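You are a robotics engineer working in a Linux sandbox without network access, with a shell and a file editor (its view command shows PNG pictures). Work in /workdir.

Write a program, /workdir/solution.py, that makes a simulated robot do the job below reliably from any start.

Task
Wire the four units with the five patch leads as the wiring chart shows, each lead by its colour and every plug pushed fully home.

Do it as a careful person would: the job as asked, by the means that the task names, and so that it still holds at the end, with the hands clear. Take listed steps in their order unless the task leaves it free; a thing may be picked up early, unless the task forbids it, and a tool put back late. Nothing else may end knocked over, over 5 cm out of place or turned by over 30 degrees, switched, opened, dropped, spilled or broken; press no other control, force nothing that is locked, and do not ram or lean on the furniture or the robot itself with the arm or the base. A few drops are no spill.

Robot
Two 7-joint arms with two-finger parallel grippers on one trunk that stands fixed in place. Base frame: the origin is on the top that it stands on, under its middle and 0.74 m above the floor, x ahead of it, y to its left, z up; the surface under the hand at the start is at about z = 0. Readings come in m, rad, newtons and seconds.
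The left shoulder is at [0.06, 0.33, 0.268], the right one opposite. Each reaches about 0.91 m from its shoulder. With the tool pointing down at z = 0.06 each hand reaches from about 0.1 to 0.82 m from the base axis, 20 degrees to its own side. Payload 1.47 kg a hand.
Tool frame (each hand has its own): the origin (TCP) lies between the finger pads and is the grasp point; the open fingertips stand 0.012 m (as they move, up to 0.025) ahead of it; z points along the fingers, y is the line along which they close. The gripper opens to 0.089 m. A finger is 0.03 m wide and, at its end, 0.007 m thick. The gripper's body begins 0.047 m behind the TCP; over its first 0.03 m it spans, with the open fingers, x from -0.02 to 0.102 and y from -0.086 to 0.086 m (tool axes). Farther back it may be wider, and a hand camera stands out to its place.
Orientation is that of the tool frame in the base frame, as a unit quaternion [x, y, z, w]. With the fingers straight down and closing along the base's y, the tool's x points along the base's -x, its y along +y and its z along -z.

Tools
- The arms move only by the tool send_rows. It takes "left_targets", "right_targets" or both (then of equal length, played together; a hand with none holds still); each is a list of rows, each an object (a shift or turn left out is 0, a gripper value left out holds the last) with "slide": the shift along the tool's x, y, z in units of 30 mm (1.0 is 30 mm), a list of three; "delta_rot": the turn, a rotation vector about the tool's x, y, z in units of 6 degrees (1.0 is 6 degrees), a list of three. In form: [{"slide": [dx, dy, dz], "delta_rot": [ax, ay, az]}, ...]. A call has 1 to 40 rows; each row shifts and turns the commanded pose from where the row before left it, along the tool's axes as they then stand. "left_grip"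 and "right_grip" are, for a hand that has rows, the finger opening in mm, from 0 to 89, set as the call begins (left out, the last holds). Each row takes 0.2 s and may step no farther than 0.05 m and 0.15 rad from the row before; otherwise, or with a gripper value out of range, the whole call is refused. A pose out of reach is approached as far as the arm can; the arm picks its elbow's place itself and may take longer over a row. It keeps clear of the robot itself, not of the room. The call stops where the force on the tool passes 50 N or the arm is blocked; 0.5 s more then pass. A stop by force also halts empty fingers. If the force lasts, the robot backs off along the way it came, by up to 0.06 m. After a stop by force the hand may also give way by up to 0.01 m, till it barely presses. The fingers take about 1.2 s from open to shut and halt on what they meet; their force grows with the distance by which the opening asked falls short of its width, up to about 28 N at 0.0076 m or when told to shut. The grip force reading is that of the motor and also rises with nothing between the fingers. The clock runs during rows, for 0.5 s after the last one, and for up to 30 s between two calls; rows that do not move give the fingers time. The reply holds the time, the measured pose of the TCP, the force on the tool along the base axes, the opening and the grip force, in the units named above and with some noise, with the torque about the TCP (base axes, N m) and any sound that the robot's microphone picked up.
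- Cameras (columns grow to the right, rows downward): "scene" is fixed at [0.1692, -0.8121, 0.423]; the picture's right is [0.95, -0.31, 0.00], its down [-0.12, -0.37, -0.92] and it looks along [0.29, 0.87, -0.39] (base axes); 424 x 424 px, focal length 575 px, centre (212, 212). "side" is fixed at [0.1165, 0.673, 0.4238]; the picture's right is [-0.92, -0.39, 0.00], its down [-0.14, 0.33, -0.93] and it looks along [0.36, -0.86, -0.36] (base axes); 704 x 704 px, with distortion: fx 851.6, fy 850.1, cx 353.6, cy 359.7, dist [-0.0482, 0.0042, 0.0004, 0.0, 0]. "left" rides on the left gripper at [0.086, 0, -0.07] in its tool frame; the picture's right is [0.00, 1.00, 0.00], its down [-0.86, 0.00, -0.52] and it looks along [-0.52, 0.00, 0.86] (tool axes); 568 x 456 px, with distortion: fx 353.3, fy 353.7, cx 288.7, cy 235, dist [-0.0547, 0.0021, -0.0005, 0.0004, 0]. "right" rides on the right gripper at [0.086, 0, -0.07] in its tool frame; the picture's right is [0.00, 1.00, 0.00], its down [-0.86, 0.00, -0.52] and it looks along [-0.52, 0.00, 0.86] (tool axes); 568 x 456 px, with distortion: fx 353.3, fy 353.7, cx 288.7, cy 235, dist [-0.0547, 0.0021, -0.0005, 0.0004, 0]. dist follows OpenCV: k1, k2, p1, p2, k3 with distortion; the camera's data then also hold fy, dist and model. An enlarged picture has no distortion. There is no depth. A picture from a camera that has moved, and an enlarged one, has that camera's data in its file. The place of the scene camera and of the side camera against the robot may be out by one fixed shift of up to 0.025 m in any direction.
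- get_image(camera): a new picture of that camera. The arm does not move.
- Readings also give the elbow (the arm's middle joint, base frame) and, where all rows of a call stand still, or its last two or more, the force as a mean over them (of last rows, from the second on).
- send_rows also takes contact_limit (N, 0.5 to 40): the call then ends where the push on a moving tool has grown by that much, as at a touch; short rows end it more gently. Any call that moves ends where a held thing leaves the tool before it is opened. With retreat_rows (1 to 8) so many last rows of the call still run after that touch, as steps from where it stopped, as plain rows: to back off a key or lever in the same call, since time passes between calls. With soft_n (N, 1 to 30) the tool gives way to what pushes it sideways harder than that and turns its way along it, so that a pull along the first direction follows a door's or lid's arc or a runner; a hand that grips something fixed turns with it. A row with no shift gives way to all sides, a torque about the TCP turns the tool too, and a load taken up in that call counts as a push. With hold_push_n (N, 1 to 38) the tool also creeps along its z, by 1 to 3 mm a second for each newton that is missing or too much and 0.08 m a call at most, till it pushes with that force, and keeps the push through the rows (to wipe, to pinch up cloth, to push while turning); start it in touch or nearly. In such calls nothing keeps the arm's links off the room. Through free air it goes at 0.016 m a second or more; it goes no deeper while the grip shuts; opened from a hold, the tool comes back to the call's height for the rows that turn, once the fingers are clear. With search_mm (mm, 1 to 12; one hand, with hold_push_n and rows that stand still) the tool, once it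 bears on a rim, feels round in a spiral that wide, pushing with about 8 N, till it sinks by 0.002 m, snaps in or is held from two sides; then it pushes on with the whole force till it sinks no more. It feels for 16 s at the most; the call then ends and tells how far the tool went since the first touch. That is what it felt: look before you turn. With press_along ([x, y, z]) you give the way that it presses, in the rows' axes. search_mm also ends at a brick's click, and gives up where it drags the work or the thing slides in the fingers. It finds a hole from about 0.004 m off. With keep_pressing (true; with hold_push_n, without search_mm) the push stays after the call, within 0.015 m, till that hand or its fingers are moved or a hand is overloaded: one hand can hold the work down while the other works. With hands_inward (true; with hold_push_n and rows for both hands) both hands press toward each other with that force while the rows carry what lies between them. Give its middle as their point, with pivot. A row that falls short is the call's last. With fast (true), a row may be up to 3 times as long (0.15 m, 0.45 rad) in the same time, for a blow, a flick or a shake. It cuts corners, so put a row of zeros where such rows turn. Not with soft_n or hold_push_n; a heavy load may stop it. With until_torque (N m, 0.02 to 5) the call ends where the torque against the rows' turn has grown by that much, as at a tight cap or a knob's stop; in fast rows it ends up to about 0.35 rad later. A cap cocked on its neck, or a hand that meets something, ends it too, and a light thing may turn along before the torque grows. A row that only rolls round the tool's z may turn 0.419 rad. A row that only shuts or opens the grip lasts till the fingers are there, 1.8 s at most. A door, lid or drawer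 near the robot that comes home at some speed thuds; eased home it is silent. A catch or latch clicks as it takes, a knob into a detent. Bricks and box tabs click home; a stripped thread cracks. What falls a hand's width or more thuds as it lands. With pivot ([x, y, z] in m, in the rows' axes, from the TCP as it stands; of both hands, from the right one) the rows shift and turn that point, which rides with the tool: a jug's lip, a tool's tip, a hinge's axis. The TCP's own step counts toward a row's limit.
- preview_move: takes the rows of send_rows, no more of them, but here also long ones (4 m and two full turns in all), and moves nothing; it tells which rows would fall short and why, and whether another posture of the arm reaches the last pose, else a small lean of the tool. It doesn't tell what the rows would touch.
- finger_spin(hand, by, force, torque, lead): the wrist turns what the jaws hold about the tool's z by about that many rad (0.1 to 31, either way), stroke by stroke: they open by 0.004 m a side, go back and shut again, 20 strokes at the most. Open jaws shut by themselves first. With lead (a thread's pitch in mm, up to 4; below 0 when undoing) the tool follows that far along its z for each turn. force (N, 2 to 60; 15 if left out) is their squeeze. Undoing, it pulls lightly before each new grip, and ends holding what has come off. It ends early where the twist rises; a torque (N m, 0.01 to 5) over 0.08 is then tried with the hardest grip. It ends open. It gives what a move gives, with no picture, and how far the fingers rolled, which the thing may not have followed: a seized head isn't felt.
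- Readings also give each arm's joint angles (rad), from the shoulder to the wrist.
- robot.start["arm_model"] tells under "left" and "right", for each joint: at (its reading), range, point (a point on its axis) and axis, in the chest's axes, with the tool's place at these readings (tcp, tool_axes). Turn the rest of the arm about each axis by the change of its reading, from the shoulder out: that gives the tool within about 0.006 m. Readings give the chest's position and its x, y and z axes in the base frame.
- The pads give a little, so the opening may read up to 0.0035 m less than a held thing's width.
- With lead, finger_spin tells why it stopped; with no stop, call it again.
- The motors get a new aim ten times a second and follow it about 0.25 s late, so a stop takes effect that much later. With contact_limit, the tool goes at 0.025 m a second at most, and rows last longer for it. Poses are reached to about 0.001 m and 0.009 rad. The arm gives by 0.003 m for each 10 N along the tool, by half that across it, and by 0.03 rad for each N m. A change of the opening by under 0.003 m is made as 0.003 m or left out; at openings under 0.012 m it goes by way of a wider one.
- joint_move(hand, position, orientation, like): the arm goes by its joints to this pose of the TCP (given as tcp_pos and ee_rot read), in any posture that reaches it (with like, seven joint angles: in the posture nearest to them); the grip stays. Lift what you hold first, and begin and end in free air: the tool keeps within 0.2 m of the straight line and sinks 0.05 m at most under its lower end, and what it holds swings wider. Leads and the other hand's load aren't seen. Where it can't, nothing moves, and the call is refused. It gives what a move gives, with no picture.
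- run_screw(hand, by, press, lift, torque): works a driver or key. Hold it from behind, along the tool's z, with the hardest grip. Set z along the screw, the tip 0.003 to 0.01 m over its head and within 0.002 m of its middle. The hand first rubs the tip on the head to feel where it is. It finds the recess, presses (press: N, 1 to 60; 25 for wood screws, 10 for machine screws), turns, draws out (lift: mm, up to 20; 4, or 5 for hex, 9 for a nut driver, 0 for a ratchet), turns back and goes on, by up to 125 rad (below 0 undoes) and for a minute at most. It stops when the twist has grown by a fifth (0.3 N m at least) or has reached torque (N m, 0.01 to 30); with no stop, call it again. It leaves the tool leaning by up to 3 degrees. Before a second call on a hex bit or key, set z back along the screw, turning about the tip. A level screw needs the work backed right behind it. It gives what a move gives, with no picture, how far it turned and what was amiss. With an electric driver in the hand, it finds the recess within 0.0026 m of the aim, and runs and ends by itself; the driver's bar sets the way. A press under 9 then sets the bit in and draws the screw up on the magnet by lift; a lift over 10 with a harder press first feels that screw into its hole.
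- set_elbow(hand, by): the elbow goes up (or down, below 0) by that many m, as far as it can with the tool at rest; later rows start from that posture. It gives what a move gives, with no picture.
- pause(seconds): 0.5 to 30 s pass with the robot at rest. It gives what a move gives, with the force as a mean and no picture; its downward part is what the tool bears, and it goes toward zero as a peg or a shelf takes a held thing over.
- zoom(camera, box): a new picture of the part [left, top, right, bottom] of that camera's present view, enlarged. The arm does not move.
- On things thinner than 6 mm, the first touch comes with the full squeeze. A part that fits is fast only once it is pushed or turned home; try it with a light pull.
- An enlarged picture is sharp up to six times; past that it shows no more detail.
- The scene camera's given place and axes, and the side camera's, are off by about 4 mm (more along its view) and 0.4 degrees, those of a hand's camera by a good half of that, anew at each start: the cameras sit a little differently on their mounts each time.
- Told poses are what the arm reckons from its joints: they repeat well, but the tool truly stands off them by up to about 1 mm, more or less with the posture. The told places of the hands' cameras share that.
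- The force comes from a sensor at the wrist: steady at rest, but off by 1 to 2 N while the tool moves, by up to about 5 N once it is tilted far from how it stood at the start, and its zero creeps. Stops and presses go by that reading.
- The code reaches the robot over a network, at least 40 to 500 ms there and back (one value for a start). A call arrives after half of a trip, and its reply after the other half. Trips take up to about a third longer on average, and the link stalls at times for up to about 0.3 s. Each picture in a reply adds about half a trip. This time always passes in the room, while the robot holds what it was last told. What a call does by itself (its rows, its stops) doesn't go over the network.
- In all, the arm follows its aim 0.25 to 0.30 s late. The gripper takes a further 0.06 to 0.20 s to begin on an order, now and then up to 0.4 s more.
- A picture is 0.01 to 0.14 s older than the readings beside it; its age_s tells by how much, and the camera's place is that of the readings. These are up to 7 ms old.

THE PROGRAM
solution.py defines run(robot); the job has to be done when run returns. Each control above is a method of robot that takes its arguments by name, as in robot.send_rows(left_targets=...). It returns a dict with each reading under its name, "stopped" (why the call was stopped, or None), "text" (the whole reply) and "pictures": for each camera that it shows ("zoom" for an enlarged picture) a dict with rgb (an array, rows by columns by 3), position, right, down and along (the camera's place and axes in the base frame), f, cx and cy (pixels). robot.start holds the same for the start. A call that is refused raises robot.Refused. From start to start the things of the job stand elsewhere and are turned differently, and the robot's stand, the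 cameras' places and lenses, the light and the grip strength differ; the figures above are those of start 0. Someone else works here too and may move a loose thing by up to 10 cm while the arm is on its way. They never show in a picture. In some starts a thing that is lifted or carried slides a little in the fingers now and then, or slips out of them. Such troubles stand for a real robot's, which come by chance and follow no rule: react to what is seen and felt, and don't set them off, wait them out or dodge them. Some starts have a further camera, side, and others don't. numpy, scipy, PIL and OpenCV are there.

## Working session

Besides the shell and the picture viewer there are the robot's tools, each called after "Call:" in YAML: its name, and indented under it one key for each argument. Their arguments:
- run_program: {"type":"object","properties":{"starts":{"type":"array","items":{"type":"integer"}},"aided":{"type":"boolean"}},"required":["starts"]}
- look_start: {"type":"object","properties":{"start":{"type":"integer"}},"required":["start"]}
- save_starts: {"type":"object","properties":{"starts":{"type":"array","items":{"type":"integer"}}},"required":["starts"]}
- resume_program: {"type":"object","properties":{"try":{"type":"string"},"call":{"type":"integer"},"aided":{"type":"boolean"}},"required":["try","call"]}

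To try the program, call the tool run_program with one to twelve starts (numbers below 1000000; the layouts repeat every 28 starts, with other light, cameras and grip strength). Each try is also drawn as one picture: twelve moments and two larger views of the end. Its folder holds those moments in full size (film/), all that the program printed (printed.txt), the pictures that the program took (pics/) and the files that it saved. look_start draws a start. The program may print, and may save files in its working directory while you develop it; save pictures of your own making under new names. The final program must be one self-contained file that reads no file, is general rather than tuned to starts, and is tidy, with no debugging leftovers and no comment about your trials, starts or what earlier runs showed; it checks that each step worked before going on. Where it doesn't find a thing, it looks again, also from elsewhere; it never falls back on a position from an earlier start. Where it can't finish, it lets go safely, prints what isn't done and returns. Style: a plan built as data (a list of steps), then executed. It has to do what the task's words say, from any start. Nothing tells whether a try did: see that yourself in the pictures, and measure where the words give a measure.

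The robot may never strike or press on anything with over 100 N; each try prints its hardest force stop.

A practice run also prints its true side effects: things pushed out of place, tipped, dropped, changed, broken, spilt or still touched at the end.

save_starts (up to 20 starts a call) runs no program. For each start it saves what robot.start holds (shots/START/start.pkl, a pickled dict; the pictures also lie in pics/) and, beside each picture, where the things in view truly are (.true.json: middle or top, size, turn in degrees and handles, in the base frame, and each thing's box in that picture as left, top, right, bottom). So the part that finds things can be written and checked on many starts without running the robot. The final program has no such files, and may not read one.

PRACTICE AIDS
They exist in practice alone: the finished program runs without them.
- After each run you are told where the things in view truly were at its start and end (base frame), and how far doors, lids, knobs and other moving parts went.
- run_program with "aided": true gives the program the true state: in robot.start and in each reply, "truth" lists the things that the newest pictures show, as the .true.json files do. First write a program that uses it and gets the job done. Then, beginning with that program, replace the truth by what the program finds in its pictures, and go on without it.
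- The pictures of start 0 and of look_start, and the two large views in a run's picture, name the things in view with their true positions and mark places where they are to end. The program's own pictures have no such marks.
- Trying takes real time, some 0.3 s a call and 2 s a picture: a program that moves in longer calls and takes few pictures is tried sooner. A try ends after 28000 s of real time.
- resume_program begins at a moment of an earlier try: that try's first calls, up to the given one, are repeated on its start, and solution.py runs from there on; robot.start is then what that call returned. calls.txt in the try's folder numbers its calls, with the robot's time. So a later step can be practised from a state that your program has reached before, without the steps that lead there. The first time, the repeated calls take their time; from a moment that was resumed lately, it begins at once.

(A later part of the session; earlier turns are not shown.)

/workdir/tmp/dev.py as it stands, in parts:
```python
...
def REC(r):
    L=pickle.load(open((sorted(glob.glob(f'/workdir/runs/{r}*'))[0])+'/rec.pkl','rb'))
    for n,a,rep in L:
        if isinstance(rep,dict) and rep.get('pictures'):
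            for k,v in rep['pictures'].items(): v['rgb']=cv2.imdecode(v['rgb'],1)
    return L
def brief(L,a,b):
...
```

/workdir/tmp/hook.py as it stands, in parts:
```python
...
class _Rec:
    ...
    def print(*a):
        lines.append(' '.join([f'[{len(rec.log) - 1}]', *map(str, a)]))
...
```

```bash
cd /workdir && sed -n '331,$p' src/40_job.py; cat src/90_main.py; cat tmp/hook.py; cat tmp/ed.py
```

```text
    def draw_free(self, colour):
        """Lift a loose lead by the held plug till it hangs free of all others, and let its other plug come down
        on top of them; else two leads could end hooked round each other. Returns the socket for the held plug,
        which is the one that keeps the cord from twisting."""
        arms = self.arms
        self.loose[colour].clear()
        middle = self.rack.sockets[self.sockets(colour)].mean(0) * [1, 1, 0] + [-0.12, 0, HANG_HEIGHT]
        self.carry(tool_pose(within_reach(arms.hand, arms.pose.at_height(HANG_HEIGHT).p, *HANG_REACH)),
                   tool_pose(within_reach(arms.hand, middle, *HANG_REACH), tilt=-10 * DEG))
        view = self.look()
        side = bend_side(view, colour)
        theirs, ours = self.sockets(colour)[::side]
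        spot = self.best_landing(colour, view, self.rack.seat(ours), self.rack.seat(theirs))
        way = spot * [1, 1, 0] + LANDING * [1, side, 1]
        self.carry(*(tool_pose(within_reach(arms.hand, place, *HANG_REACH)) for place in way))
        arms.call('get_image', camera='scene')  #DBG
        self.loose[colour].append(level_pose(spot, side * 60 * DEG))
        self.laid[colour].append(spot)
        return ours

    def lay_down(self, colour, held, near):
        """Lay the held plug on a free spot near this place. It comes from behind, or its cord would push it on."""
        arms = self.arms
        self.carry(arms.pose.at_height(CARRY_HEIGHT), tool_pose(near).at_height(CARRY_HEIGHT))
        spot = self.best_spot(colour, self.look(), near, held)
        goal = tool_at(spot, [held.p[0], 0, -BODY_HALF[2]])
        behind = goal.shifted([-0.03 * (strain(arms.hand, goal.p - [0.03, 0, 0]) <= 1), 0, 0.03])
        self.carry(behind.at_height(CARRY_HEIGHT - 0.01))
        arms.move(behind, goal.shifted(0.01 * UP), goal, stride=5 * MM, contact_limit=3)
        arms.grip(WIDE)
        self.loose[colour].append(spot)
        self.laid[colour].append(spot.p)

    def resting_place(self, seat):
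        """Where a plug is laid down on its way to that seat, so that the hand which is to plug it in can take it."""
        y = seat.p[1] if strain(self.arms.hand, seat.p, seat.yaw) <= 1 else np.clip(seat.p[1], -0.08, 0.08)
        return np.array([seat.p[0] - 0.2, y, 0])

    # ------------------------------------------------------------ plugging in

    def before_socket(self, socket, held):
        """Where the tool stands when the plug that it holds points at this socket from a little way off."""
        seat = self.rack.seat(socket)
        tool = tool_pose(seat.p, seat.yaw)
        return tool.shifted(-tool.R @ held.p - (PIN_LENGTH + STAND_OFF) * seat.R[:, 0])

    def withdraw(self, colour, socket, held):
        """Pull the held plug straight back from its socket, and lay it down."""
        arms, inward = self.arms, heading(self.rack.yaw)
        arms.slide(-max(0, (arms.pose.p - self.before_socket(socket, held).p) @ inward + 5 * MM) * inward)
        if arms.width > 2 * MM:
            self.lay_down(colour, held, self.rack.seat(socket).p - 0.11 * inward)

    def aim(self, colour, socket, held):
        """From one look at the held plug and its socket: the plug's pose in the tool frame, and its seat."""
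        view = self.arms.look_between_fingers()
        held = view.tool.inverse() @ measure_held(view, colour, view.tool @ held, self.arms.width > NARROW)
        ring, score = best_ring(view, self.rack.sockets[socket], 5 * MM)
        seat = self.rack.seat(socket)
        print('aim', (held.p * 1000).round(1), 'pitch', round(held.R[2, 0] / DEG, 1), 'ring', ((ring - self.rack.sockets[socket]) * 1000).round(1), round(score, 2))  #DBG
        if score > 0.08:
            seat = seat.shifted(ring - self.rack.sockets[socket])
        return held, seat

    def ease(self, wanted):
        """Give way, or lean, till the force on the hand is about the one wanted."""
        for _ in range(4):
            load = self.arms.force - wanted
            if np.linalg.norm(load) < 3:
                return
            self.arms.slide(load * 0.3 * MM, rest=1)

    def push_home(self, colour, home, zero, must_snap=False):
        """Push the held plug, whose pin is in the hole, till it snaps in and its body meets the unit.
        home is where the tool should then stand, and zero the force that it felt in free air."""
        arms = self.arms
        inward = heading(self.rack.yaw)
        snaps = arms.heard["snap"]
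        for push in (21, 26, 31):
            gap = (home.p - arms.pose.p) @ inward
            if arms.heard["snap"] == snaps and gap > -MM:
                if push > 21:
                    self.ease(zero)
                arms.slide((gap + push * 0.6 * MM) * inward, stride=1.5 * MM,
                           contact_limit=max(2.0, push + (arms.force - zero) @ inward))
                print('  pushed', push, 'left', round((home.p - arms.pose.p) @ inward * 1000, 1), (arms.force - zero).round(1), arms.reply.get('heard'), (arms.reply['stopped'] or '')[:18])  #DBG
        for lean in (11, 1):
            self.ease(zero - lean * inward)
            print('  leant', lean, 'left', round((home.p - arms.pose.p) @ inward * 1000, 1), (arms.force - zero).round(1), arms.reply.get('heard'))  #DBG
        if arms.heard["snap"] == snaps and (must_snap or (home.p - arms.pose.p) @ inward > 2.5 * MM):
            raise Trouble(f"the {colour} plug does not go home")

    def insert(self, colour, socket, held):
        """Bring the held plug's pin into the socket and push it home."""
        arms = self.arms
        held, seat = self.aim(colour, socket, held)
        home = seat @ held.inverse()
        fronts = home.apply(grid([-FINGER_HALF], [0], (SHUT_TIP, -5 * MM)))
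        if abs(home.tilt) > 12 * DEG or self.rack.depth(fronts).max() > -0.5 * MM:
            raise Trouble(f"the {colour} plug has shifted too far in the fingers")
        inward = seat.R[:, 0]
        self.carry(home.shifted(-(PIN_LENGTH + 4 * MM) * inward))
        zero = arms.force
        arms.move(home.shifted(-(PIN_LENGTH - 5.5 * MM) * inward), stride=1.5 * MM, contact_limit=7)
        depth = PIN_LENGTH - (home.p - arms.pose.p) @ inward
        print('  entered', round(depth * 1000, 1), ((arms.pose.p - home.p) * 1000).round(1), (arms.force - zero).round(1), (arms.reply['stopped'] or '')[:18])  #DBG
        if depth < 3 * MM:
            arms.follow([], rest=3, hold_push_n=12, search_mm=5, press_along=(arms.pose.R.T @ inward).tolist())
            depth = PIN_LENGTH - (home.p - arms.pose.p) @ inward
            print('  searched', round(depth * 1000, 1), ((arms.pose.p - home.p) * 1000).round(1), (arms.force - zero).round(1), arms.reply['stopped'], arms.reply.get('heard'))  #DBG
            self.ease(zero)
        if depth < 3 * MM:
            raise Trouble(f"the {colour} plug's pin does not find the hole")
        self.push_home(colour, home, zero, must_snap=True)

    def leave_seated(self, socket):
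        """Let go of a plug that is home, see that it stays, and note how deep it seems from there."""
        self.seated[socket] = self.arms.hand, np.inf
        self.arms.grip(OPENING)
        plug = self.find_seated(socket)
        if plug is None:
            del self.seated[socket]
            raise Trouble(f"the {self.wiring[socket]} plug has not stayed in its socket")
        self.seated[socket] = self.arms.hand, self.rack.depth(plug.p)

    def give_way(self):
        """Slacken a cord that pulls at the hand."""
        pull = self.arms.force * [1, 1, 0]
        if np.linalg.norm(pull) > 1.8:
            print('  give way', pull.round(1))  #DBG
            self.arms.slide(0.035 * unit(pull), stride=5 * MM, contact_limit=8)

    def let_go(self):
        """Set down whatever the working hand still holds, and lift the hand gently, clear of any cord."""
        arms = self.arms
        if arms.hand is None:
            return
        if arms.reading("finger_force") > 10 and arms.width > 0.6 * MM:
            self.give_way()
            arms.move(arms.pose.at_height(SHUT_TIP + LOW_TIP), stride=5 * MM, contact_limit=3)
            arms.grip(WIDE)
        for _ in range(5):
            self.give_way()
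            if arms.pose.p[2] > CLEAR_HEIGHT - MM or not arms.move(arms.pose.at_height(CLEAR_HEIGHT), contact_limit=3):
                return

    # ------------------------------------------------------------ the steps

    def calibrate(self, step):
        self.arms.calibrate(step.subject)

    def find_units(self, step):
        views = []
        for x, shift in ((0.35, 0.0), (0.30, 0.05), (0.38, -0.05)):
            for hand, ys in (("left", (0.19, 0.07)), ("right", (-0.30, -0.19, -0.07))):
                self.arms.use(hand)
                for y in ys:
                    self.arms.fly(tool_pose([x, y + shift, 0.13], tilt=22 * DEG), grip=0.089)
                    views.append(self.arms.look())
            self.rack = find_rack(views, 2 * len(COLOURS)) or find_rack(views[-5:], 2 * len(COLOURS))
            if self.rack:
                print('mounts', {h: ((m - CAMERA_MOUNT) * 1000).round(1) for h, m in self.arms.mounts.items()})  #DBG
                print('rack', (self.rack.sockets[[0, -1], 0] * 1000).round(1), (self.rack.sockets[:, 1] * 1000).round(1))  #DBG
                return
        raise Trouble("the row of sockets is not found")

    def read_chart(self, step):
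        middle = self.rack.sockets.mean(0)
        for hand, back, aside, tilt in (("right", 0.08, 0, 50), ("right", 0.13, -0.03, 55), ("left", 0.11, 0.05, 55)):
            self.arms.use(hand)
            self.arms.fly(tool_pose([middle[0] - back, middle[1] + aside, 0.25], tilt=tilt * DEG), grip=0.089)
            self.wiring = chart_colours(self.arms.look())
            if self.wiring:
                return
        raise Trouble("the chart cannot be read")

    def find_leads(self, step):
        """Find the leads, and plan a step for each."""
        self.survey(COLOURS)
        return [wire(colour) for colour in self.lead_order()]

    def plug_in(self, step):
        """Get one more plug of a lead home, or at least to a better place; the step stays till both are home."""
        colour, arms = step.subject, self.arms
        if not self.empty(colour):
            return []
        plug = self.scout(step)
        if plug is None or self.drawback(step, plug) == np.inf or step.troubles >= 3:
            return self.ways_to_free(step, plug)
        arms.use(self.hand_for(colour, plug))
        pose = self.hover(colour, plug)
        grasp, risk = self.best_grasp(step, pose, arms.hand)
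        print('  grasp', [round(x * 1000, 1) for x in (grasp.setback, grasp.opening, grasp.tip)], 'entry', [round(x * 1000) for x in map(float, grasp.entry)], 'sweep' * grasp.sweep + 'barred' * int(grasp.barred) + ' notbare' * int(not grasp.bare) + f' cord {grasp.aside * 1000:.0f}' * int(grasp.by_cord), f'{risk:.2f}')  #DBG
        if risk > 1.5 + 0.5 * step.freeings:
            return self.ways_to_free(step, plug)
        step.failed[grasp.manner] += 1
        step.shunned.append(plug.p)
        held = self.take(colour, pose, grasp)
        self.loose[colour].remove(plug)
        self.carry(*self.lift(grasp))
        step.failed.clear()
        step.shunned.clear()
        if grasp.by_cord:
            self.lay_down(colour, held, plug.p - grasp.setback * (not grasp.barred) * heading(plug.yaw))
            return [step]
        socket = self.empty(colour)[0] if self.filled(colour) else self.draw_free(colour)
        seat = self.rack.seat(socket)
        if not grasp.whole or strain(arms.hand, seat.p, seat.yaw) > 1:
            self.lay_down(colour, held, self.resting_place(seat))
            return [step]
        ready = self.before_socket(socket, held)
        self.carry(ready.at_height(CARRY_HEIGHT), ready)
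        try:
            self.insert(colour, socket, held)
        except Trouble:
            self.withdraw(colour, socket, held)
            raise
        self.leave_seated(socket)
        return [step]

    def unplug(self, step):
        """Pull a seated plug out and lay it down; the check will have it plugged in again."""
        socket = step.subject
        if socket in self.seated:
            held, _ = self.take_seated(socket, self.rack.seat(socket))
            del self.seated[socket]
            self.withdraw(self.wiring[socket], socket, held)
            del self.arms.heard["pop"]

    def press_home(self, step):
        """Push a plug that has crept out of its socket home again."""
        socket, plug = step.subject
        _, zero = self.take_seated(socket, plug)
        try:
            self.push_home(self.wiring[socket], self.arms.pose.shifted(self.rack.seat(socket).p - plug.p), zero)
        finally:
            self.arms.grip(OPENING)
        self.leave_seated(socket)

    def check(self, step):
        """See that each plug is still as deep as it went, and as the others; plan what is amiss, and another check."""
        sockets = range(len(self.wiring)) if step.subject is None else step.subject
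        notes = [(socket, *self.seated.get(socket, (self.nearest_hand(self.rack.sockets[socket]), np.inf)))
                 for socket in sockets]
        steps = []
        for socket, hand, depth in sorted(notes, key=lambda note: note[1] != self.arms.hand):
            self.arms.use(hand)
            plug = self.find_seated(socket)
            print('  check', socket, hand, plug and round((self.rack.depth(plug.p) - depth) * 1000, 2))  #DBG
            if plug is None or self.rack.depth(plug.p) < depth - MM:
                self.seated.pop(socket, None)
                steps.append(Step("press_home", (socket, plug)) if plug else wire(self.wiring[socket]))
            elif self.stands_proud(plug):
                steps += [Step("unplug", socket, allowed=2), wire(self.wiring[socket])]
        return steps + [step] if steps and step.tries < step.allowed else []

    def retire(self, step):
        self.let_go()
        self.arms.park()


# ---------------------------------------------------------------- the plan

MOST_STEPS = 100


def make_plan():
    return [Step("calibrate", "right", vital=True),
            Step("calibrate", "left", vital=True),
            Step("find_units", vital=True),
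            Step("read_chart", vital=True),
            Step("find_leads", vital=True),
            Step("check", allowed=4)]


def execute(job, plan):
    """Work through the steps. One that fails is tried again; only a vital one that keeps failing ends the job.
    Where a plug is heard to come out, the seated ones are checked at once."""
    steps = deque(plan)
    done = 0
    while steps and done < MOST_STEPS:
        step = steps.popleft()
        if step.tries == step.allowed:
            if step.vital:
                return
            continue
        step.tries += 1
        done += 1
        print('==', step.action, step.subject if isinstance(step.subject, (str, int)) else '', step.tries, job.arms.reply['time_s'])  #DBG
        try:
            steps.extendleft(reversed(getattr(job, step.action)(step) or []))
            step.troubles = 0
        except (Trouble, ValueError, cv2.error) as trouble:
            if not isinstance(trouble, Trouble): print(_tb.format_exc())  #DBG
            step.troubles += 1
            print(f"{step.action}: {trouble}")
            job.let_go()
            steps.appendleft(step)
        if job.arms.heard.pop("pop", 0):
            steps.appendleft(Step("check", list(job.seated)))


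def run(robot):
    job = Job(robot)
    execute(job, make_plan())
    execute(job, [Step("retire")])
    if not job.wiring:
        print("Not done: no lead is plugged in.")
    for socket, colour in enumerate(job.wiring):
        if socket not in job.seated:
            print(f"Not done: the {colour} plug in socket {socket + 1} from the left.")


# ---- development hook
import pickle as _pickle, traceback as _tb, time as _time
np.set_printoptions(precision=3, suppress=True, linewidth=200, legacy='1.25')
_LIMIT = globals().get('_LIMIT', 1500)
class _Out(BaseException): pass
class _Rec:
    def __init__(s, robot):
        s._r = robot; s.Refused = robot.Refused; s.start = robot.start; s.log = [('start', {}, s._slim(robot.start))]
        s._t0 = robot.start['time_s']
    def _slim(s, rep):
        rep = dict(rep)
        if rep.get('pictures'): rep['pictures'] = {k: dict(v, rgb=cv2.imencode('.png', v['rgb'])[1]) for k, v in rep['pictures'].items()}
        return rep
    def __getattr__(s, name):
        def f(**a):
            try: rep = getattr(s._r, name)(**a)
            except s.Refused as e:
                s.log.append((name, a, str(e))); raise
            s.log.append((name, a, s._slim(rep)))
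            if rep.get('time_s', 0) - s._t0 > _LIMIT or len(s.log) > 900: raise _Out()
            return rep
        return f
_run = run
_print = print
def run(robot):
    global print
    rec = _Rec(robot); t = _time.time(); lines = []
    def print(*a):
        lines.append(' '.join([f'[{len(rec.log) - 1}]', *map(str, a)]))
    try: _run(rec)
    except _Out: print('OUT OF TIME')
    except Exception: print(_tb.format_exc())
    finally:
        _pickle.dump(rec.log, open('rec.pkl', 'wb')); print('real', round(_time.time() - t), 'cpu', round(_time.process_time()), 'pictures', sum(n in ('get_image', 'zoom') for n, _, _ in rec.log))
        open('log.txt', 'w').write('\n'.join(lines) + '\n'); _print(lines[-2][-300:]); _print(lines[-1])
def sub(f,a,b,n=1):
    s=open(f).read(); assert s.count(a)>=1,(f,a); assert n!=1 or s.count(a)==1,(f,a,s.count(a)); open(f,'w').write(s.replace(a,b))
V='src/10_vision.py'; F='src/20_find.py'; A='src/30_arms.py'; G='src/35_grasp.py'; J='src/40_job.py'; M='src/90_main.py'
def cut(f,a,b,new=''):
    s=open(f).read(); assert s.count(a)==1,(f,a,s.count(a)); i=s.index(a); j=s.index(b,i) if b else len(s); open(f,'w').write(s[:i]+new+s[j:])
```

```bash
cd /workdir && tmp/sum.sh 029 130 | head -150; cat tmp/sum.sh
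```

```text
## runs/029_start140
[39] order green red yellow orange blue 1.4 over ['rg', 'yo'] crossed ['rg', 'og', 'br']; [47] fingers do not get to green plug: stopped in row 16 (left hand): force on tool changed by as much as was asked; commanded pos; [239] searched 10.9; [304] == check 1 863.0; 
## runs/029_start141
[39] order blue red orange green yellow 1.3 over ['ro', 'gb'] crossed ['gb', 'gr', 'yo']; [81] searched 10.6; [186] searched 9.8; [240] searched 9.8; [301] == check 1 749.3; 
## runs/029_start142
[39] order red orange green yellow blue 1.0 over ['rg', 'bg'] crossed ['gr', 'br']; [287] == check 1 709.1; 
## runs/029_start143
[39] order orange blue red green yellow 2.9 over ['oy', 'yo', 'gr', 'br', 'bg'] crossed ['yo', 'gb', 'gr']; [322] == check 1 868.1; 
## runs/029_start144
[39] order red orange green yellow blue 2.0 over [] crossed ['gr', 'br', 'yo']; [298] == check 1 720.3; 
## runs/029_start149
[39] order orange blue red green yellow 0.8 over ['rg'] crossed ['yo', 'rb']; [300] == check 1 699.0; 
## runs/029_start150
[39] order red green blue yellow orange 2.0 over ['ry', 'oy', 'yr', 'yo', 'gb'] crossed ['gr', 'br', 'og']; [284] == check 1 744.2; 
## runs/029_start151
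[39] order orange blue red green yellow 1.1 over ['bg'] crossed ['gb', 'gr']; [291] == check 1 782.0; 
## runs/029_start160
[39] order orange green red yellow blue 1.7 over ['gb', 'bg'] crossed ['yo', 'rg', 'br']; [284] blue plug does not go home; [336] == check 1 843.4; 
## runs/029_start161
[40] order orange green red blue yellow 0.6 over ['gr'] crossed ['rg', 'br']; [111] green plug has shifted too far in fingers; [310] == check 1 885.5; 
## runs/029_start162
[39] order red green yellow orange blue 2.2 over ['rg', 'yo', 'gb'] crossed ['gr', 'br', 'og']; [227] fingers do not get to orange plug: stopped in row 15 (left hand): force on tool changed by as much as was asked; commanded p; [306] == check 1 739.4; 
## runs/029_start166
[39] order orange green blue red yellow 1.1 over ['rg'] crossed ['yo', 'rg']; [198] fingers do not get to red plug: stopped in row 16 (right hand): force on tool changed by as much as was asked; commanded pos; [208] fingers do not get to red plug: stopped in row 4 (right hand): force on tool changed by as much as was asked; commanded pose; [218] fingers do not get to red plug: stopped in row 4 (right hand): force on tool changed by as much as was asked; commanded pose; [241] searched 10.6; [284] plug slipped out of fingers; [335] searched 10.5; [348] yellow plug does not go home; [368] searched 10.5; [400] == check 1 970.1; 
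#!/bin/bash
# sum.sh run-prefix: only the unusual lines, run together
for d in runs/$1*; do echo "## $d"; grep -E '^\[[0-9]+\] (order|[a-z_]+: |draw |== press|== unplug|== check|== set_aside|lay down|Not done|OUT|Traceback|  searched|  give way)|Error' $d/log.txt | sed -E "s/ +/ /g; s/plug_in: //; s/the //g; s/\. /,/g; s/, ?7\.\]/]/; s/(searched [0-9.]+).*/\1/; s/draw ([a-z]+) .*/draw \1/; s/== set_aside \('([a-z])[a-z]*', '([a-z])[a-z]*'\).*/ASIDE \1<\2/; s/lay down at/lay/" | cut -c1-${2:-90} | awk '{k=$0; sub(/^\[[0-9]+\] /,"",k); if(s[k]++<2) printf "%s; ", $0}'; echo; done
```

```bash
cd /workdir && sed -n '/^\[19[0-9]\]/,$p' runs/029_start166/log.txt | cut -c1-200 | head -150; cat tmp/dev.py | head -60
```

```text
[191]   socket 8 [-1.  -0.7 -0.1] [1.0, 1.0, 0.64]
[191] == plug_in blue 3 434.2
[191] == plug_in red 1 434.2
[195] loose r(342 9 6 14)(358 -17 6 19) y(437 185 7 30)(408 242 7 25)
[197] take red [341.6   9.3   5.9] 14 pitch 1 again [ 0.4  0.3 -0. ] 1.00
[197]   grasp [6.0, 22.0, 5.0] entry [0, 0] barred 0.23
[198] plug_in: the fingers do not get to the red plug: stopped in row 16 (right hand): the force on the tool changed by as much as was asked; the commanded pose now lies on the row's line, as far alon
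[199] == plug_in red 2 454.0
[203] loose r(342 9 6 14)(357 -17 6 20) y(436 184 10 22)(408 242 7 25)
[205] take red [357.4 -17.1   5.7] 20 pitch 1 again [ 0.2  0.4 -0. ] 1.00
[205]   grasp [6.0, 22.0, 5.0] entry [0, 0] sweepbarred notbare 0.53
[208] plug_in: the fingers do not get to the red plug: stopped in row 4 (right hand): the force on the tool changed by as much as was asked; the commanded pose now lies on the row's line, as far along
[209] == plug_in red 3 476.0
[213] loose r(342 9 6 13)(357 -17 6 21) y(436 182 7 25)(408 242 7 25)
[215] take red [357.3 -17.    5.7] 21 pitch 0 again [ 0.4  0.6 -0. ] 1.00
[215]   grasp [6.0, 22.0, 5.0] entry [0, 12] sweepbarred 0.57
[218] plug_in: the fingers do not get to the red plug: stopped in row 4 (right hand): the force on the tool changed by as much as was asked; the commanded pose now lies on the row's line, as far along
[219] == plug_in red 4 498.6
[223] loose r(342 10 6 14)(357 -17 6 21) y(409 242 7 25)(434 182 7 28)
[223] == plug_in red 5 502.9
[227] loose r(342 10 6 14)(357 -17 5 21) y(434 182 7 29)(408 242 7 24)
[229] take red [341.8   9.8   5.7] 14 pitch 1 again [ 0.3  0.2 -0. ] 1.00
[229]   grasp [6.0, 22.0, 5.0] entry [0, 0] barred 0.23
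[231]   shut 14.1 [ 0.  -0.1  0. ]
[234]   bulge 162 [-73.5  11.6 -50. ]
[234]   landing -1.0 [ 343. -285.    7.] 0.11 clutter 0.00
[238] aim [-6.6  0.  25.2] pitch -3.6 ring [-0.6 -1.1  0. ] 0.4
[240]   entered 2.3 [-11.7  -0.4  -0.1] [0.2 0.4 0.6] stopped in row 6 (
[241]   searched 10.6 [-3.4  0.1  1.1] [-0.8 -0.2  0.5] stopped in row 3 (right hand): it sank and bears again, or is held from two sides; the commanded pose is now the measured one None
[242]   pushed 21 left 2.9 [ 0.  -0.2 -0.2] None stopped in row 9 (
[243]   pushed 26 left -1.4 [ 6.5  2.1 -3.1] snap stopped in row 10 
[247]   leant 11 left -1.7 [-9.6 -0.6  1.5] None
[249]   leant 1 left -1.6 [-2.1  1.5 -1.9] None
[252]   socket 6 [ 0.4 -1.2 -0.1] [1.0, 1.0, 0.55]
[252] == plug_in red 6 592.8
[256] loose r(353 -277 5 -51) y(434 182 7 29)(408 242 7 24)
[258] take red [ 353.3 -276.6    5.3] -51 pitch 1 again [ 0.9 -0.4 -0. ] 1.00
[258]   grasp [6.0, 22.0, 1.5] entry [0, 0]  0.00
[260]   shut 14.1 [0.  0.1 0.1]
[263] aim [-6.2  0.  19.8] pitch -0.6 ring [-1.8 -0.4  0. ] 0.22
[265]   entered 3.8 [-10.2  -0.2   0.6] [-3.9 -0.4  2.2] 
[266]   pushed 21 left -0.4 [-0.8 -0.3 -0.2] snap stopped in row 14 
[269]   leant 11 left -0.6 [-10.8  -1.6   2.4] None
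[271]   leant 1 left -0.5 [-2.1  1.6 -2.2] None
[274]   socket 9 [-1.1 -0.7 -0. ] [1.0, 1.0, 0.63]
[274] == plug_in red 7 632.6
[274] == plug_in yellow 1 632.6
[279] loose y(408 241 6 23)(433 181 5 23)
[281] take yellow [407.5 241.3   5.5] 23 pitch 1 again [0.2 0.3 0. ] 1.00
[281]   grasp [6.0, 22.0, 1.5] entry [0, 0]  0.00
[283]   shut 14.1 [0.1 0.  0.2]
[284] plug_in: the plug slipped out of the fingers
[285] == plug_in yellow 2 657.1
[299] loose y(394 247 7 29)(434 181 7 23)
[303] loose y(394 247 5 29)(433 180 5 23)
[307] loose y(394 247 5 29)(433 180 5 23)
[309] take yellow [433.3 180.5   5.3] 23 pitch 1 again [0.8 0.  0. ] 0.47
[309]   grasp [68.0, 17.5, 1.5] entry [0, 0]  notbare cord -2 1.04
[311]   shut 3.2 [-0.1 -0.3  0.1]
[317] == plug_in yellow 3 714.5
[321] loose y(362 150 5 -36)(394 267 7 41)
[323] take yellow [393.5 266.8   7.1] 41 pitch 1 again [0.2 0.4 0. ] 0.68
[323]   grasp [6.0, 22.0, 1.5] entry [0, 0]  0.00
[325]   shut 18.1 [-0.3  0.   0. ]
[328]   bulge 160 [-71.2   6.  -50. ]
[328]   landing -1.0 [241. -76.   7.] 0.24 clutter 0.00
[332] aim [-7.4  0.  17.5] pitch -6.7 ring [-1.4 -1.2  0. ] 0.06
[334]   entered 2.9 [-11.   -1.1   0.2] [-4.2  0.7  1.3] 
[335]   searched 10.5 [-3.4 -1.3 -2.4] [-0.5 -0.2  0.4] stopped in row 3 (left hand): it sank and bears again, or is held from two sides; the commanded pose is now the measured one None
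[336]   pushed 21 left 3.0 [-0.2  0.2 -0.3] None stopped in row 9 (
[337]   pushed 26 left -1.4 [ 0.4 -0.5 -2.2] None stopped in row 13 
[340]   leant 11 left -1.4 [-9.   0.7  0.5] None
[342]   leant 1 left -1.4 [-2.3 -1.2 -2.3] None
[348] plug_in: the yellow plug does not go home
[349] == plug_in yellow 4 834.9
[354] loose y(331 29 7 -7)(247 -48 10 -68)
[356] take yellow [246.5 -47.7   9.9] -68 pitch -14 again [ 0.5 -0.6 -0. ] 0.91
[356]   grasp [6.0, 22.0, 1.5] entry [0, 0]  0.00
[358]   shut 14.1 [ 0.1 -0.1 -0.1]
[361]   bulge 207 [-90.7 -14.9 -50. ]
[361]   landing 1.0 [271. -75.   7.] 0.23 clutter 0.02
[365] aim [-6.1  0.  20.4] pitch 1.8 ring [-0.8 -0.9  0. ] 0.31
[367]   entered 2.5 [-11.5   0.2  -0.2] [ 0.3 -0.2  0.1] stopped in row 7 (
[368]   searched 10.5 [-3.5 -0.   0.8] [-0.8 -0.2  0.1] stopped in row 3 (right hand): it sank and bears again, or is held from two sides; the commanded pose is now the measured one None
[369]   pushed 21 left 3.3 [-0.3  0.2 -0.2] None stopped in row 8 (
[370]   pushed 26 left -2.6 [ 0.6  0.2 -3.2] snap stopped in row 13 
[372]   leant 11 left -2.5 [-8.9 -1.8  1. ] None
[374]   leant 1 left -2.5 [-2.3  0.9 -2.2] None
[377]   socket 7 [ 0.  -1.4  0. ] [1.0, 1.0, 0.65]
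[377] == plug_in yellow 5 921.7
[382] loose y(302 -93 10 106)
[384] take yellow [301.9 -93.3  10. ] 106 pitch -1 again [-0.2  0.3 -0. ] 1.00
[384]   grasp [6.0, 22.0, 1.5] entry [0, 0] barred 0.20
[386]   shut 14.1 [ 0.1 -0.3  0.1]
[389] aim [-5.8 -0.  20.6] pitch 4.4 ring [-1.3 -0.8  0. ] 0.43
[391]   entered 4.2 [-9.8 -0.6  0.2] [-3.7 -0.4  1. ] 
[392]   pushed 21 left -0.7 [-1.5  0.5  0.1] snap stopped in row 14 
[395]   leant 11 left -0.8 [-9.6  0.4  1.4] None
[397]   leant 1 left -0.7 [-2.5 -0.8 -1.7] None
[400]   socket 3 [ 1.  -0.8  0. ] [1.0, 1.0, 0.6]
[400] == plug_in yellow 6 970.1
[400] == check  1 970.1
[402]   socket 0 [ 2.4  0.2 -0. ] [0.9, 0.97, 0.55]
[402]   check 0 left -0.17
[404]   socket 1 [ 1.8 -0.4 -0. ] [0.93, 0.93, 0.56]
[404]   check 1 left -0.03
[406]   socket 2 [ 1.6 -0.6 -0.1] [0.93, 0.93, 0.42]
[406]   check 2 left 0.04
[408]   socket 3 [ 0.9 -0.7  0. ] [0.97, 0.97, 0.61]
[408]   check 3 left -0.07
[412]   socket 4 [ 1.3 -1.1 -0.1] [0.93, 0.93, 0.42]
[412]   check 4 right 1.0
[414]   socket 5 [ 0.7 -1.3  0. ] [1.0, 1.0, 0.58]
[414]   check 5 right 0.85
[416]   socket 6 [ 0.3 -1.2 -0.1] [1.0, 1.0, 0.62]
[416]   check 6 right -0.06
[418]   socket 7 [-0.3 -0.8 -0. ] [1.0, 1.0, 0.75]
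[418]   check 7 right -0.37
[420]   socket 8 [-0.7 -0.5  0. ] [1.0, 1.0, 0.66]
[420]   check 8 right 0.29
[422]   socket 9 [-1.1 -0.4 -0.1] [1.0, 1.0, 0.6]
[422]   check 9 right -0.04
[422] == retire  1 997.6
[424] real 1329 cpu 44 pictures 121
import sys,glob,pickle,os,time
src=''.join(open(f).read() for f in sorted(glob.glob('/workdir/src/[1-8]*.py')))
exec(compile(src,'/workdir/tmp/all.py','exec')); open('/workdir/tmp/all.py','w').write(src)
np.set_printoptions(precision=2,suppress=True,linewidth=170)
def LOG(r): return pickle.load(open((sorted(glob.glob(f'/workdir/runs/{r}*'))[0])+'/log.pkl','rb'))
def toolpose(e,h=None):
    h=h or e['cam']; st=e['state']; return Pose(np.array(st[h+'_tcp_pos']),Rotation.from_quat(st[h+'_ee_rot']).as_matrix())
OFF={'left':np.array([-0.24,-0.84,-2.04])*MM,'right':np.array([-0.16,-0.48,-1.89])*MM}
def V(e,white=None): return View(e['pic'],toolpose(e).p,CAMERA_MOUNT+OFF[e['cam']],white)
def draw(view,poses,sc=1,col=(255,255,255),pts=(),hid=False):
    im=np.clip(view.rgb*170,0,255).astype(np.uint8)
    if hid: im[view.labels==HIDDEN]=im[view.labels==HIDDEN]//2+np.array([60,0,60],np.uint8)
    im=cv2.resize(im,None,fx=sc,fy=sc,interpolation=cv2.INTER_CUBIC)
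    for pose in poses:
        for sh in (BODY,BOOT):
            hull=cv2.convexHull(view.project(pose.apply(sh)).astype(np.float32))[:,0]
            cv2.polylines(im,[(((hull+0.5)*sc-0.5)*16).round().astype(np.int32)],True,col,1,cv2.LINE_AA,4)
        cv2.circle(im,tuple(int(k) for k in ((view.project(pose.apply(PIN_TIP))+0.5)*sc-0.5).round()),2,(255,0,255),-1)
    for p in pts: cv2.circle(im,tuple(int(k) for k in ((view.project(p)+0.5)*sc-0.5).round()),2,(0,255,255),-1)
    return im
def sheet(ims,cols,out='/workdir/tmp/a.png'):
    H=max(i.shape[0] for i in ims); W=max(i.shape[1] for i in ims)
    M=np.zeros(((len(ims)+cols-1)//cols*H,cols*W,3),np.uint8)
    for k,i in enumerate(ims): M[k//cols*H:k//cols*H+i.shape[0],k%cols*W:k%cols*W+i.shape[1]]=i
    cv2.imwrite(out,M[...,::-1])
def REC(r):
    L=pickle.load(open((sorted(glob.glob(f'/workdir/runs/{r}*'))[0])+'/rec.pkl','rb'))
    for n,a,rep in L:
        if isinstance(rep,dict) and rep.get('pictures'):
            for k,v in rep['pictures'].items(): v['rgb']=cv2.imdecode(v['rgb'],1)
    return L
def brief(L,a,b):
    for i in range(a,min(b+1,len(L))):
        n,ar,rep=L[i]
        opts={k:(len(v) if 'targets' in k else v) for k,v in ar.items()}
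        if isinstance(rep,str): print(i,n,opts,'REFUSED',rep); continue
        h=[x for x in SIDE if x+'_targets' in ar or ar.get('hand')==x]
        if h:
            h=h[0]; P=Pose(np.array(rep[h+'_tcp_pos']),Rotation.from_quat(rep[h+'_ee_rot']).as_matrix())
            print(i,round(rep['time_s'],1),opts,(P.p*1000).round(1),'yaw',round(P.yaw/DEG,1),'tilt',round(P.tilt/DEG,1),'F',rep[h+'_ft_force'],'w',round(rep[h+'_width']*1000,1),rep.get('heard') or '',(rep['stopped'] or '')[:70])
        else: print(i,n,ar)
def pics(L,idx,cols=3,size=None):
    ims=[]
    for i in idx:
        im=list(L[i][2]['pictures'].values())[0]['rgb'].copy()
        if size: im=cv2.resize(im,None,fx=size/im.shape[1],fy=size/im.shape[1],interpolation=cv2.INTER_AREA)
        im=np.ascontiguousarray(im[::-1,::-1])
        cv2.putText(im,str(i),(5,20),0,0.7,(255,0,255),2); ims.append(im)
    sheet(ims,cols)
def RV(L,i,white=None,mount=None):
    n,a,rep=L[i]; h=a['camera']; pic=list(rep['pictures'].values())[0]
    j=i
    while not (isinstance(L[j][2],dict) and h+'_tcp_pos' in L[j][2]): j-=1
    v=View(pic,L[j][2][h+'_tcp_pos'],CAMERA_MOUNT+OFF[h] if mount is None else mount,white)
    if n=='get_image': v.hide_fingers(L[j][2][h+'_width'])
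    return v
def PIC(r,i):
    fs=sorted(glob.glob(f'/workdir/runs/{r}/pics/*.png'))
    return fs
import re
```

```bash
cd /workdir && cat > tmp/t70.py <<'E'
exec(open('/workdir/tmp/dev.py').read())
L=REC('029_start166')
for a,b in ((196,199),(205,209),(215,219),(228,232),(281,285),(332,348)):
    brief(L,a,b); print()
for i in (198,208,218,284): print(i,L[i][2]['stopped'], '|', L[i][2]['text'][:600]); print()
L=REC('029_start160'); brief(L,268,285)
E
python3 tmp/t70.py; grep -E '^\[2(6[89]|7[0-9]|8[0-5])\]' runs/029_start160/log.txt | cut -c1-170
```

```text
196 441.8 {'right_targets': 7, 'right_grip': 22.0} [341.4   9.1  85.4] yaw 13.8 tilt 0.0 F [-1.3, -0.3, -0.3] w 22.0  
197 get_image {'camera': 'right'}
198 445.9 {'right_targets': 16, 'contact_limit': 5, 'right_grip': 22.0} [336.6   8.3  31.7] yaw 13.8 tilt 0.0 F [-0.7, -0.2, 0.5] w 22.0  stopped in row 16 (right hand): the force on the tool changed by as mu
199 454.0 {'right_targets': 5, 'contact_limit': 3} [336.6   7.9 220.4] yaw 13.7 tilt 0.1 F [-1.2, 0.0, -0.6] w 22.0  

205 get_image {'camera': 'right'}
206 465.1 {'right_targets': 14, 'contact_limit': 5, 'right_grip': 0.0} [351.7 -19.   40.7] yaw 20.4 tilt 0.1 F [-0.9, -0.4, -0.4] w 0.0  
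207 466.4 {'right_targets': 1, 'right_grip': 22.0} [351.6 -19.   40.7] yaw 20.4 tilt 0.1 F [-1.0, -0.4, -0.3] w 22.0  
208 467.9 {'right_targets': 4, 'contact_limit': 5} [351.3 -18.1  31.7] yaw 20.3 tilt 0.1 F [-0.8, -0.4, 0.5] w 22.0  stopped in row 4 (right hand): the force on the tool changed by as muc
209 476.0 {'right_targets': 5, 'contact_limit': 3} [351.2 -18.  220.7] yaw 20.6 tilt 0.3 F [-1.0, -0.3, -0.7] w 22.0  

215 get_image {'camera': 'right'}
216 487.8 {'right_targets': 16, 'contact_limit': 5, 'right_grip': 0.0} [351.3 -18.9  40.9] yaw 20.5 tilt 0.0 F [-1.0, -0.2, -0.4] w 0.0  
217 489.0 {'right_targets': 1, 'right_grip': 22.0} [351.2 -18.8  40.9] yaw 20.5 tilt 0.0 F [-1.1, -0.2, -0.5] w 22.0  
218 490.5 {'right_targets': 4, 'contact_limit': 5} [351.1 -18.4  31.6] yaw 20.5 tilt 0.0 F [-0.8, -0.4, 0.0] w 22.0  stopped in row 4 (right hand): the force on the tool changed by as muc
219 498.6 {'right_targets': 5, 'contact_limit': 3} [351.5 -18.3 220.7] yaw 20.4 tilt 0.1 F [-1.0, -0.2, -0.4] w 22.0  

228 510.4 {'right_targets': 7, 'right_grip': 22.0} [341.3   9.9  84.6] yaw 13.4 tilt -0.1 F [-1.1, -0.3, -0.1] w 22.0  
229 get_image {'camera': 'right'}
230 514.3 {'right_targets': 15, 'contact_limit': 5, 'right_grip': 22.0} [335.4   8.5  31.9] yaw 13.9 tilt -0.1 F [-1.3, -0.4, -0.1] w 22.0  
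231 515.7 {'right_targets': 1, 'right_grip': 0.0} [335.4   8.4  31.9] yaw 13.9 tilt -0.1 F [-1.3, -0.5, -0.1] w 14.1  
232 520.0 {'right_targets': 9, 'contact_limit': 5} [335.5   8.5 108.8] yaw 13.9 tilt -0.1 F [-1.3, -0.4, -0.7] w 14.1  

281 get_image {'camera': 'left'}
282 646.5 {'left_targets': 16, 'contact_limit': 5, 'left_grip': 22.0} [401.3 238.7  26.2] yaw 23.2 tilt 0.3 F [-0.1, -0.5, 0.8] w 22.0  
283 647.7 {'left_targets': 1, 'left_grip': 0.0} [401.2 238.7  26.2] yaw 23.2 tilt 0.3 F [0.0, -0.5, 1.0] w 14.1  
284 651.1 {'left_targets': 10, 'contact_limit': 5} [383.3 231.   86.4] yaw 23.2 tilt 0.3 F [-0.9, -0.5, 0.9] w 0.0  stopped in row 6 (left hand): the held thing left the tool; the comman
285 657.1 {'left_targets': 4, 'contact_limit': 3} [383.  231.4 220.4] yaw 23.2 tilt 0.3 F [0.1, -0.2, 0.1] w 0.0  

332 zoom {'camera': 'left', 'box': [189, 230, 389, 430]}
333 789.9 {'left_targets': 4, 'contact_limit': 5} [423.5  21.8  53.5] yaw 0.5 tilt -6.7 F [-0.1, -0.4, 0.4] w 14.1  
334 791.9 {'left_targets': 7, 'contact_limit': 7} [430.5  20.3  54.5] yaw 0.4 tilt -6.8 F [-4.3, 0.3, 1.7] w 14.1  
335 796.3 {'left_targets': 3, 'hold_push_n': 12, 'search_mm': 5, 'press_along': [-0.9930343538592467, 0.002652774018620939, -0.11779530909741162]} [438.1  20.1  51.9] yaw 0.4 tilt -8.0 F [-0.6, -0.6, 0.8] w 14.1  stopped in row 3 (left hand): it sank and bears again, or is held from
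336 798.7 {'left_targets': 11, 'contact_limit': np.float64(20.497946143106)} [438.6  20.1  51.8] yaw 0.2 tilt -8.4 F [-0.3, -0.2, 0.1] w 14.1  stopped in row 9 (left hand): the force on the tool changed by as much
337 802.1 {'left_targets': 13, 'contact_limit': np.float64(25.802091747472925)} [443.   20.2  50.6] yaw -0.0 tilt -8.6 F [0.3, -0.9, -1.8] w 14.1  stopped in row 13 (left hand): the force on the tool changed by as muc
338 803.3 {'left_targets': 3} [443.   20.2  50.6] yaw 0.4 tilt -8.6 F [-6.5, 1.6, 0.5] w 14.1  
339 804.3 {'left_targets': 2} [443.   20.2  50.6] yaw 0.3 tilt -8.6 F [-9.0, 1.7, 1.5] w 14.1  
340 805.2 {'left_targets': 2} [443.   20.3  50.6] yaw 0.1 tilt -8.6 F [-9.1, 0.3, 0.9] w 14.1  
341 806.4 {'left_targets': 3} [443.   20.3  50.6] yaw 0.1 tilt -8.6 F [-4.8, -1.7, -1.0] w 14.1  
342 807.4 {'left_targets': 2} [443.   20.3  50.6] yaw 0.3 tilt -8.6 F [-2.4, -1.6, -1.9] w 14.1  
343 811.2 {'left_targets': 16} [414.   20.7  51.1] yaw 0.5 tilt -8.4 F [0.4, 0.0, 0.7] w 14.1  
344 817.6 {'left_targets': 9, 'contact_limit': 5} [336.7  20.1 109.7] yaw 0.0 tilt 0.1 F [0.0, -0.3, 0.7] w 14.1  
345 get_image {'camera': 'left'}
346 820.5 {'left_targets': 5, 'contact_limit': 5} [293.7  25.4  99.7] yaw 0.0 tilt 0.1 F [0.1, -0.3, 0.4] w 14.1  
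347 825.1 {'left_targets': 20, 'contact_limit': 3} [323.8  25.5  27. ] yaw 0.0 tilt 0.1 F [-0.3, -0.2, 1.1] w 14.1  
348 826.5 {'left_targets': 1, 'left_grip': 50.0} [323.8  25.8  26.7] yaw 0.0 tilt 0.1 F [-0.1, -0.3, 0.6] w 49.6  

198 stopped in row 16 (right hand): the force on the tool changed by as much as was asked; the commanded pose now lies on the row's line, as far along as the tool got | time_s: 445.9
left_tcp_pos: [0.2705, 0.38, 0.2503]
left_ee_rot: [0.0, 1.0, -0.001, -0.001]
left_ft_force: [-0.5, -0.8, 0.1]
left_mean force: [-0.25, -0.56, 0.2]
left_moment: [0.13, -0.08, -0.01]
left_width: 0.022
left_finger_force: 0.0
left_joint angles: [-2.096, 1.459, 2.463, 2.618, -0.709, 1.866, -2.429]
left_elbow: [-0.055, 0.595, 0.3409]
right_tcp_pos: [0.3366, 0.0083, 0.0317]
right_ee_rot: [-0.12, 0.993, 0.0, 0.0]
right_ft_force: [-0.7, -0.2, 0.5]
right_mean force: [-2.29, -0.41, 4.25]
right_moment: [-0.03, -0.14, 0.0]
right_width: 0.022
right_finger_force: 0.0
right_joint angles: [-0.134

208 stopped in row 4 (right hand): the force on the tool changed by as much as was asked; the commanded pose now lies on the row's line, as far along as the tool got | time_s: 467.9
left_tcp_pos: [0.2705, 0.3801, 0.2503]
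left_ee_rot: [0.0, 1.0, -0.001, -0.001]
left_ft_force: [-0.1, -0.4, 0.4]
left_moment: [0.07, -0.02, 0.0]
left_width: 0.022
left_finger_force: 0.0
left_joint angles: [-2.094, 1.459, 2.463, 2.616, -0.709, 1.868, -2.429]
left_elbow: [-0.055, 0.595, 0.3409]
right_tcp_pos: [0.3513, -0.0181, 0.0317]
right_ee_rot: [-0.176, 0.984, 0.0, 0.001]
right_ft_force: [-0.8, -0.4, 0.5]
right_moment: [0.02, -0.13, 0.0]
right_width: 0.022
right_finger_force: 0.0
right_joint angles: [-0.213, 0.442, 0.993, 2.374, -0.663, 0.621, -2.197]
right_elbow: [0.2169, -0.31

218 stopped in row 4 (right hand): the force on the tool changed by as much as was asked; the commanded pose now lies on the row's line, as far along as the tool got | time_s: 490.5
left_tcp_pos: [0.2705, 0.3801, 0.2503]
left_ee_rot: [0.0, 1.0, -0.001, -0.001]
left_ft_force: [-0.2, -0.2, 0.3]
left_moment: [0.04, -0.03, 0.0]
left_width: 0.022
left_finger_force: 0.2
left_joint angles: [-2.094, 1.461, 2.463, 2.616, -0.709, 1.868, -2.429]
left_elbow: [-0.055, 0.595, 0.3409]
right_tcp_pos: [0.3511, -0.0184, 0.0316]
right_ee_rot: [-0.178, 0.984, 0.0, 0.0]
right_ft_force: [-0.8, -0.4, 0.0]
right_moment: [0.04, -0.17, 0.01]
right_width: 0.022
right_finger_force: 0.1
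right_joint angles: [-0.229, 0.452, 1.009, 2.37, -0.677, 0.63, -2.192]
right_elbow: [0.2189, -0.3212,

284 stopped in row 6 (left hand): the held thing left the tool; the commanded pose is now the measured one | time_s: 651.1
left_tcp_pos: [0.3833, 0.231, 0.0864]
left_ee_rot: [-0.201, 0.98, 0.0, 0.003]
left_ft_force: [-0.9, -0.5, 0.9]
left_moment: [0.09, -0.13, 0.0]
left_width: 0.0
left_finger_force: 19.1
left_joint angles: [-1.466, 0.934, 1.752, 2.609, -1.08, 1.115, -1.649]
left_elbow: [0.1349, 0.5532, 0.45]
right_tcp_pos: [0.2706, -0.38, 0.2499]
right_ee_rot: [0.002, 1.0, -0.003, -0.001]
right_ft_force: [-1.2, -0.5, -0.5]
right_moment: [0.05, -0.2, 0.01]
right_width: 0.022
right_finger_force: 0.0
right_joint angles: [-2.152, 1.412, 2.473, 2.625, -0.686, 1.822, -2.47]
right_elbow: [-0.0682, -0.5838, 

268 668.0 {'right_targets': 2} [ 438.2 -239.    51.4] yaw 0.3 tilt -1.3 F [-3.3, -1.0, 1.6] w 14.0  
269 669.0 {'right_targets': 2} [ 438.2 -239.    51.4] yaw 0.3 tilt -1.1 F [1.0, 0.3, -0.7] w 14.0  
270 673.0 {'right_targets': 15, 'contact_limit': np.float64(32.5005283305414)} [ 444.8 -239.2   48.3] yaw 0.5 tilt -2.1 F [-1.2, 0.2, -0.3] w 14.0  stopped in row 15 (right hand): the force on the tool changed by as mu
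271 674.2 {'right_targets': 3} [ 444.8 -239.2   48.3] yaw 0.5 tilt -2.2 F [-9.5, -0.7, 5.0] w 14.0  
272 675.2 {'right_targets': 2} [ 444.8 -239.2   48.4] yaw 0.5 tilt -2.2 F [-7.9, -0.1, 1.6] w 14.0  
273 676.3 {'right_targets': 2} [ 444.8 -239.2   48.4] yaw 0.5 tilt -2.3 F [-8.4, 0.8, -0.9] w 14.0  
274 677.4 {'right_targets': 2} [ 444.8 -239.2   48.4] yaw 0.5 tilt -2.3 F [-12.2, -0.8, 1.9] w 14.0  
275 678.6 {'right_targets': 3} [ 444.7 -239.2   48.4] yaw 0.5 tilt -2.3 F [-6.1, 0.6, -2.1] w 14.0  
276 679.6 {'right_targets': 2} [ 444.7 -239.2   48.4] yaw 0.5 tilt -2.3 F [-2.6, 1.7, -2.9] w 14.0  
277 680.7 {'right_targets': 2} [ 444.7 -239.2   48.4] yaw 0.5 tilt -2.3 F [-2.8, 1.8, -2.8] w 14.0  
278 681.7 {'right_targets': 2} [ 444.7 -239.2   48.4] yaw 0.5 tilt -2.3 F [-3.2, -1.2, 0.4] w 14.0  
279 685.6 {'right_targets': 16} [ 414.9 -239.    47.9] yaw 0.5 tilt -2.1 F [-0.3, 0.4, -0.1] w 14.0  
280 692.3 {'right_targets': 10, 'contact_limit': 5} [ 338.4 -240.4  110. ] yaw 0.1 tilt -0.0 F [-0.5, 0.1, -0.4] w 14.0  
281 get_image {'camera': 'right'}
282 695.4 {'right_targets': 5, 'contact_limit': 5} [ 295.5 -234.6   99.9] yaw -0.0 tilt -0.2 F [-0.4, 0.3, -0.1] w 14.0  
283 700.0 {'right_targets': 20, 'contact_limit': 3} [ 325.6 -234.8   27.1] yaw -0.0 tilt 0.2 F [-0.2, 0.1, -0.1] w 14.0  
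284 701.5 {'right_targets': 1, 'right_grip': 50.0} [ 325.5 -234.9   27. ] yaw -0.0 tilt 0.2 F [-0.5, 0.3, -0.1] w 50.0  
285 709.9 {'right_targets': 5, 'contact_limit': 3} [ 325.4 -235.1  220.2] yaw -0.0 tilt 0.2 F [-0.7, 0.3, -0.3] w 50.0  
[270]   pushed 31 left -3.7 [-0.7  0.  -0.2] None stopped in row 15 
[274]   leant 11 left -3.7 [-11.7  -1.    2. ] None
[278]   leant 1 left -3.6 [-2.7 -1.4  0.5] None
[284] plug_in: the blue plug does not go home
[285] == plug_in blue 2 709.9
```

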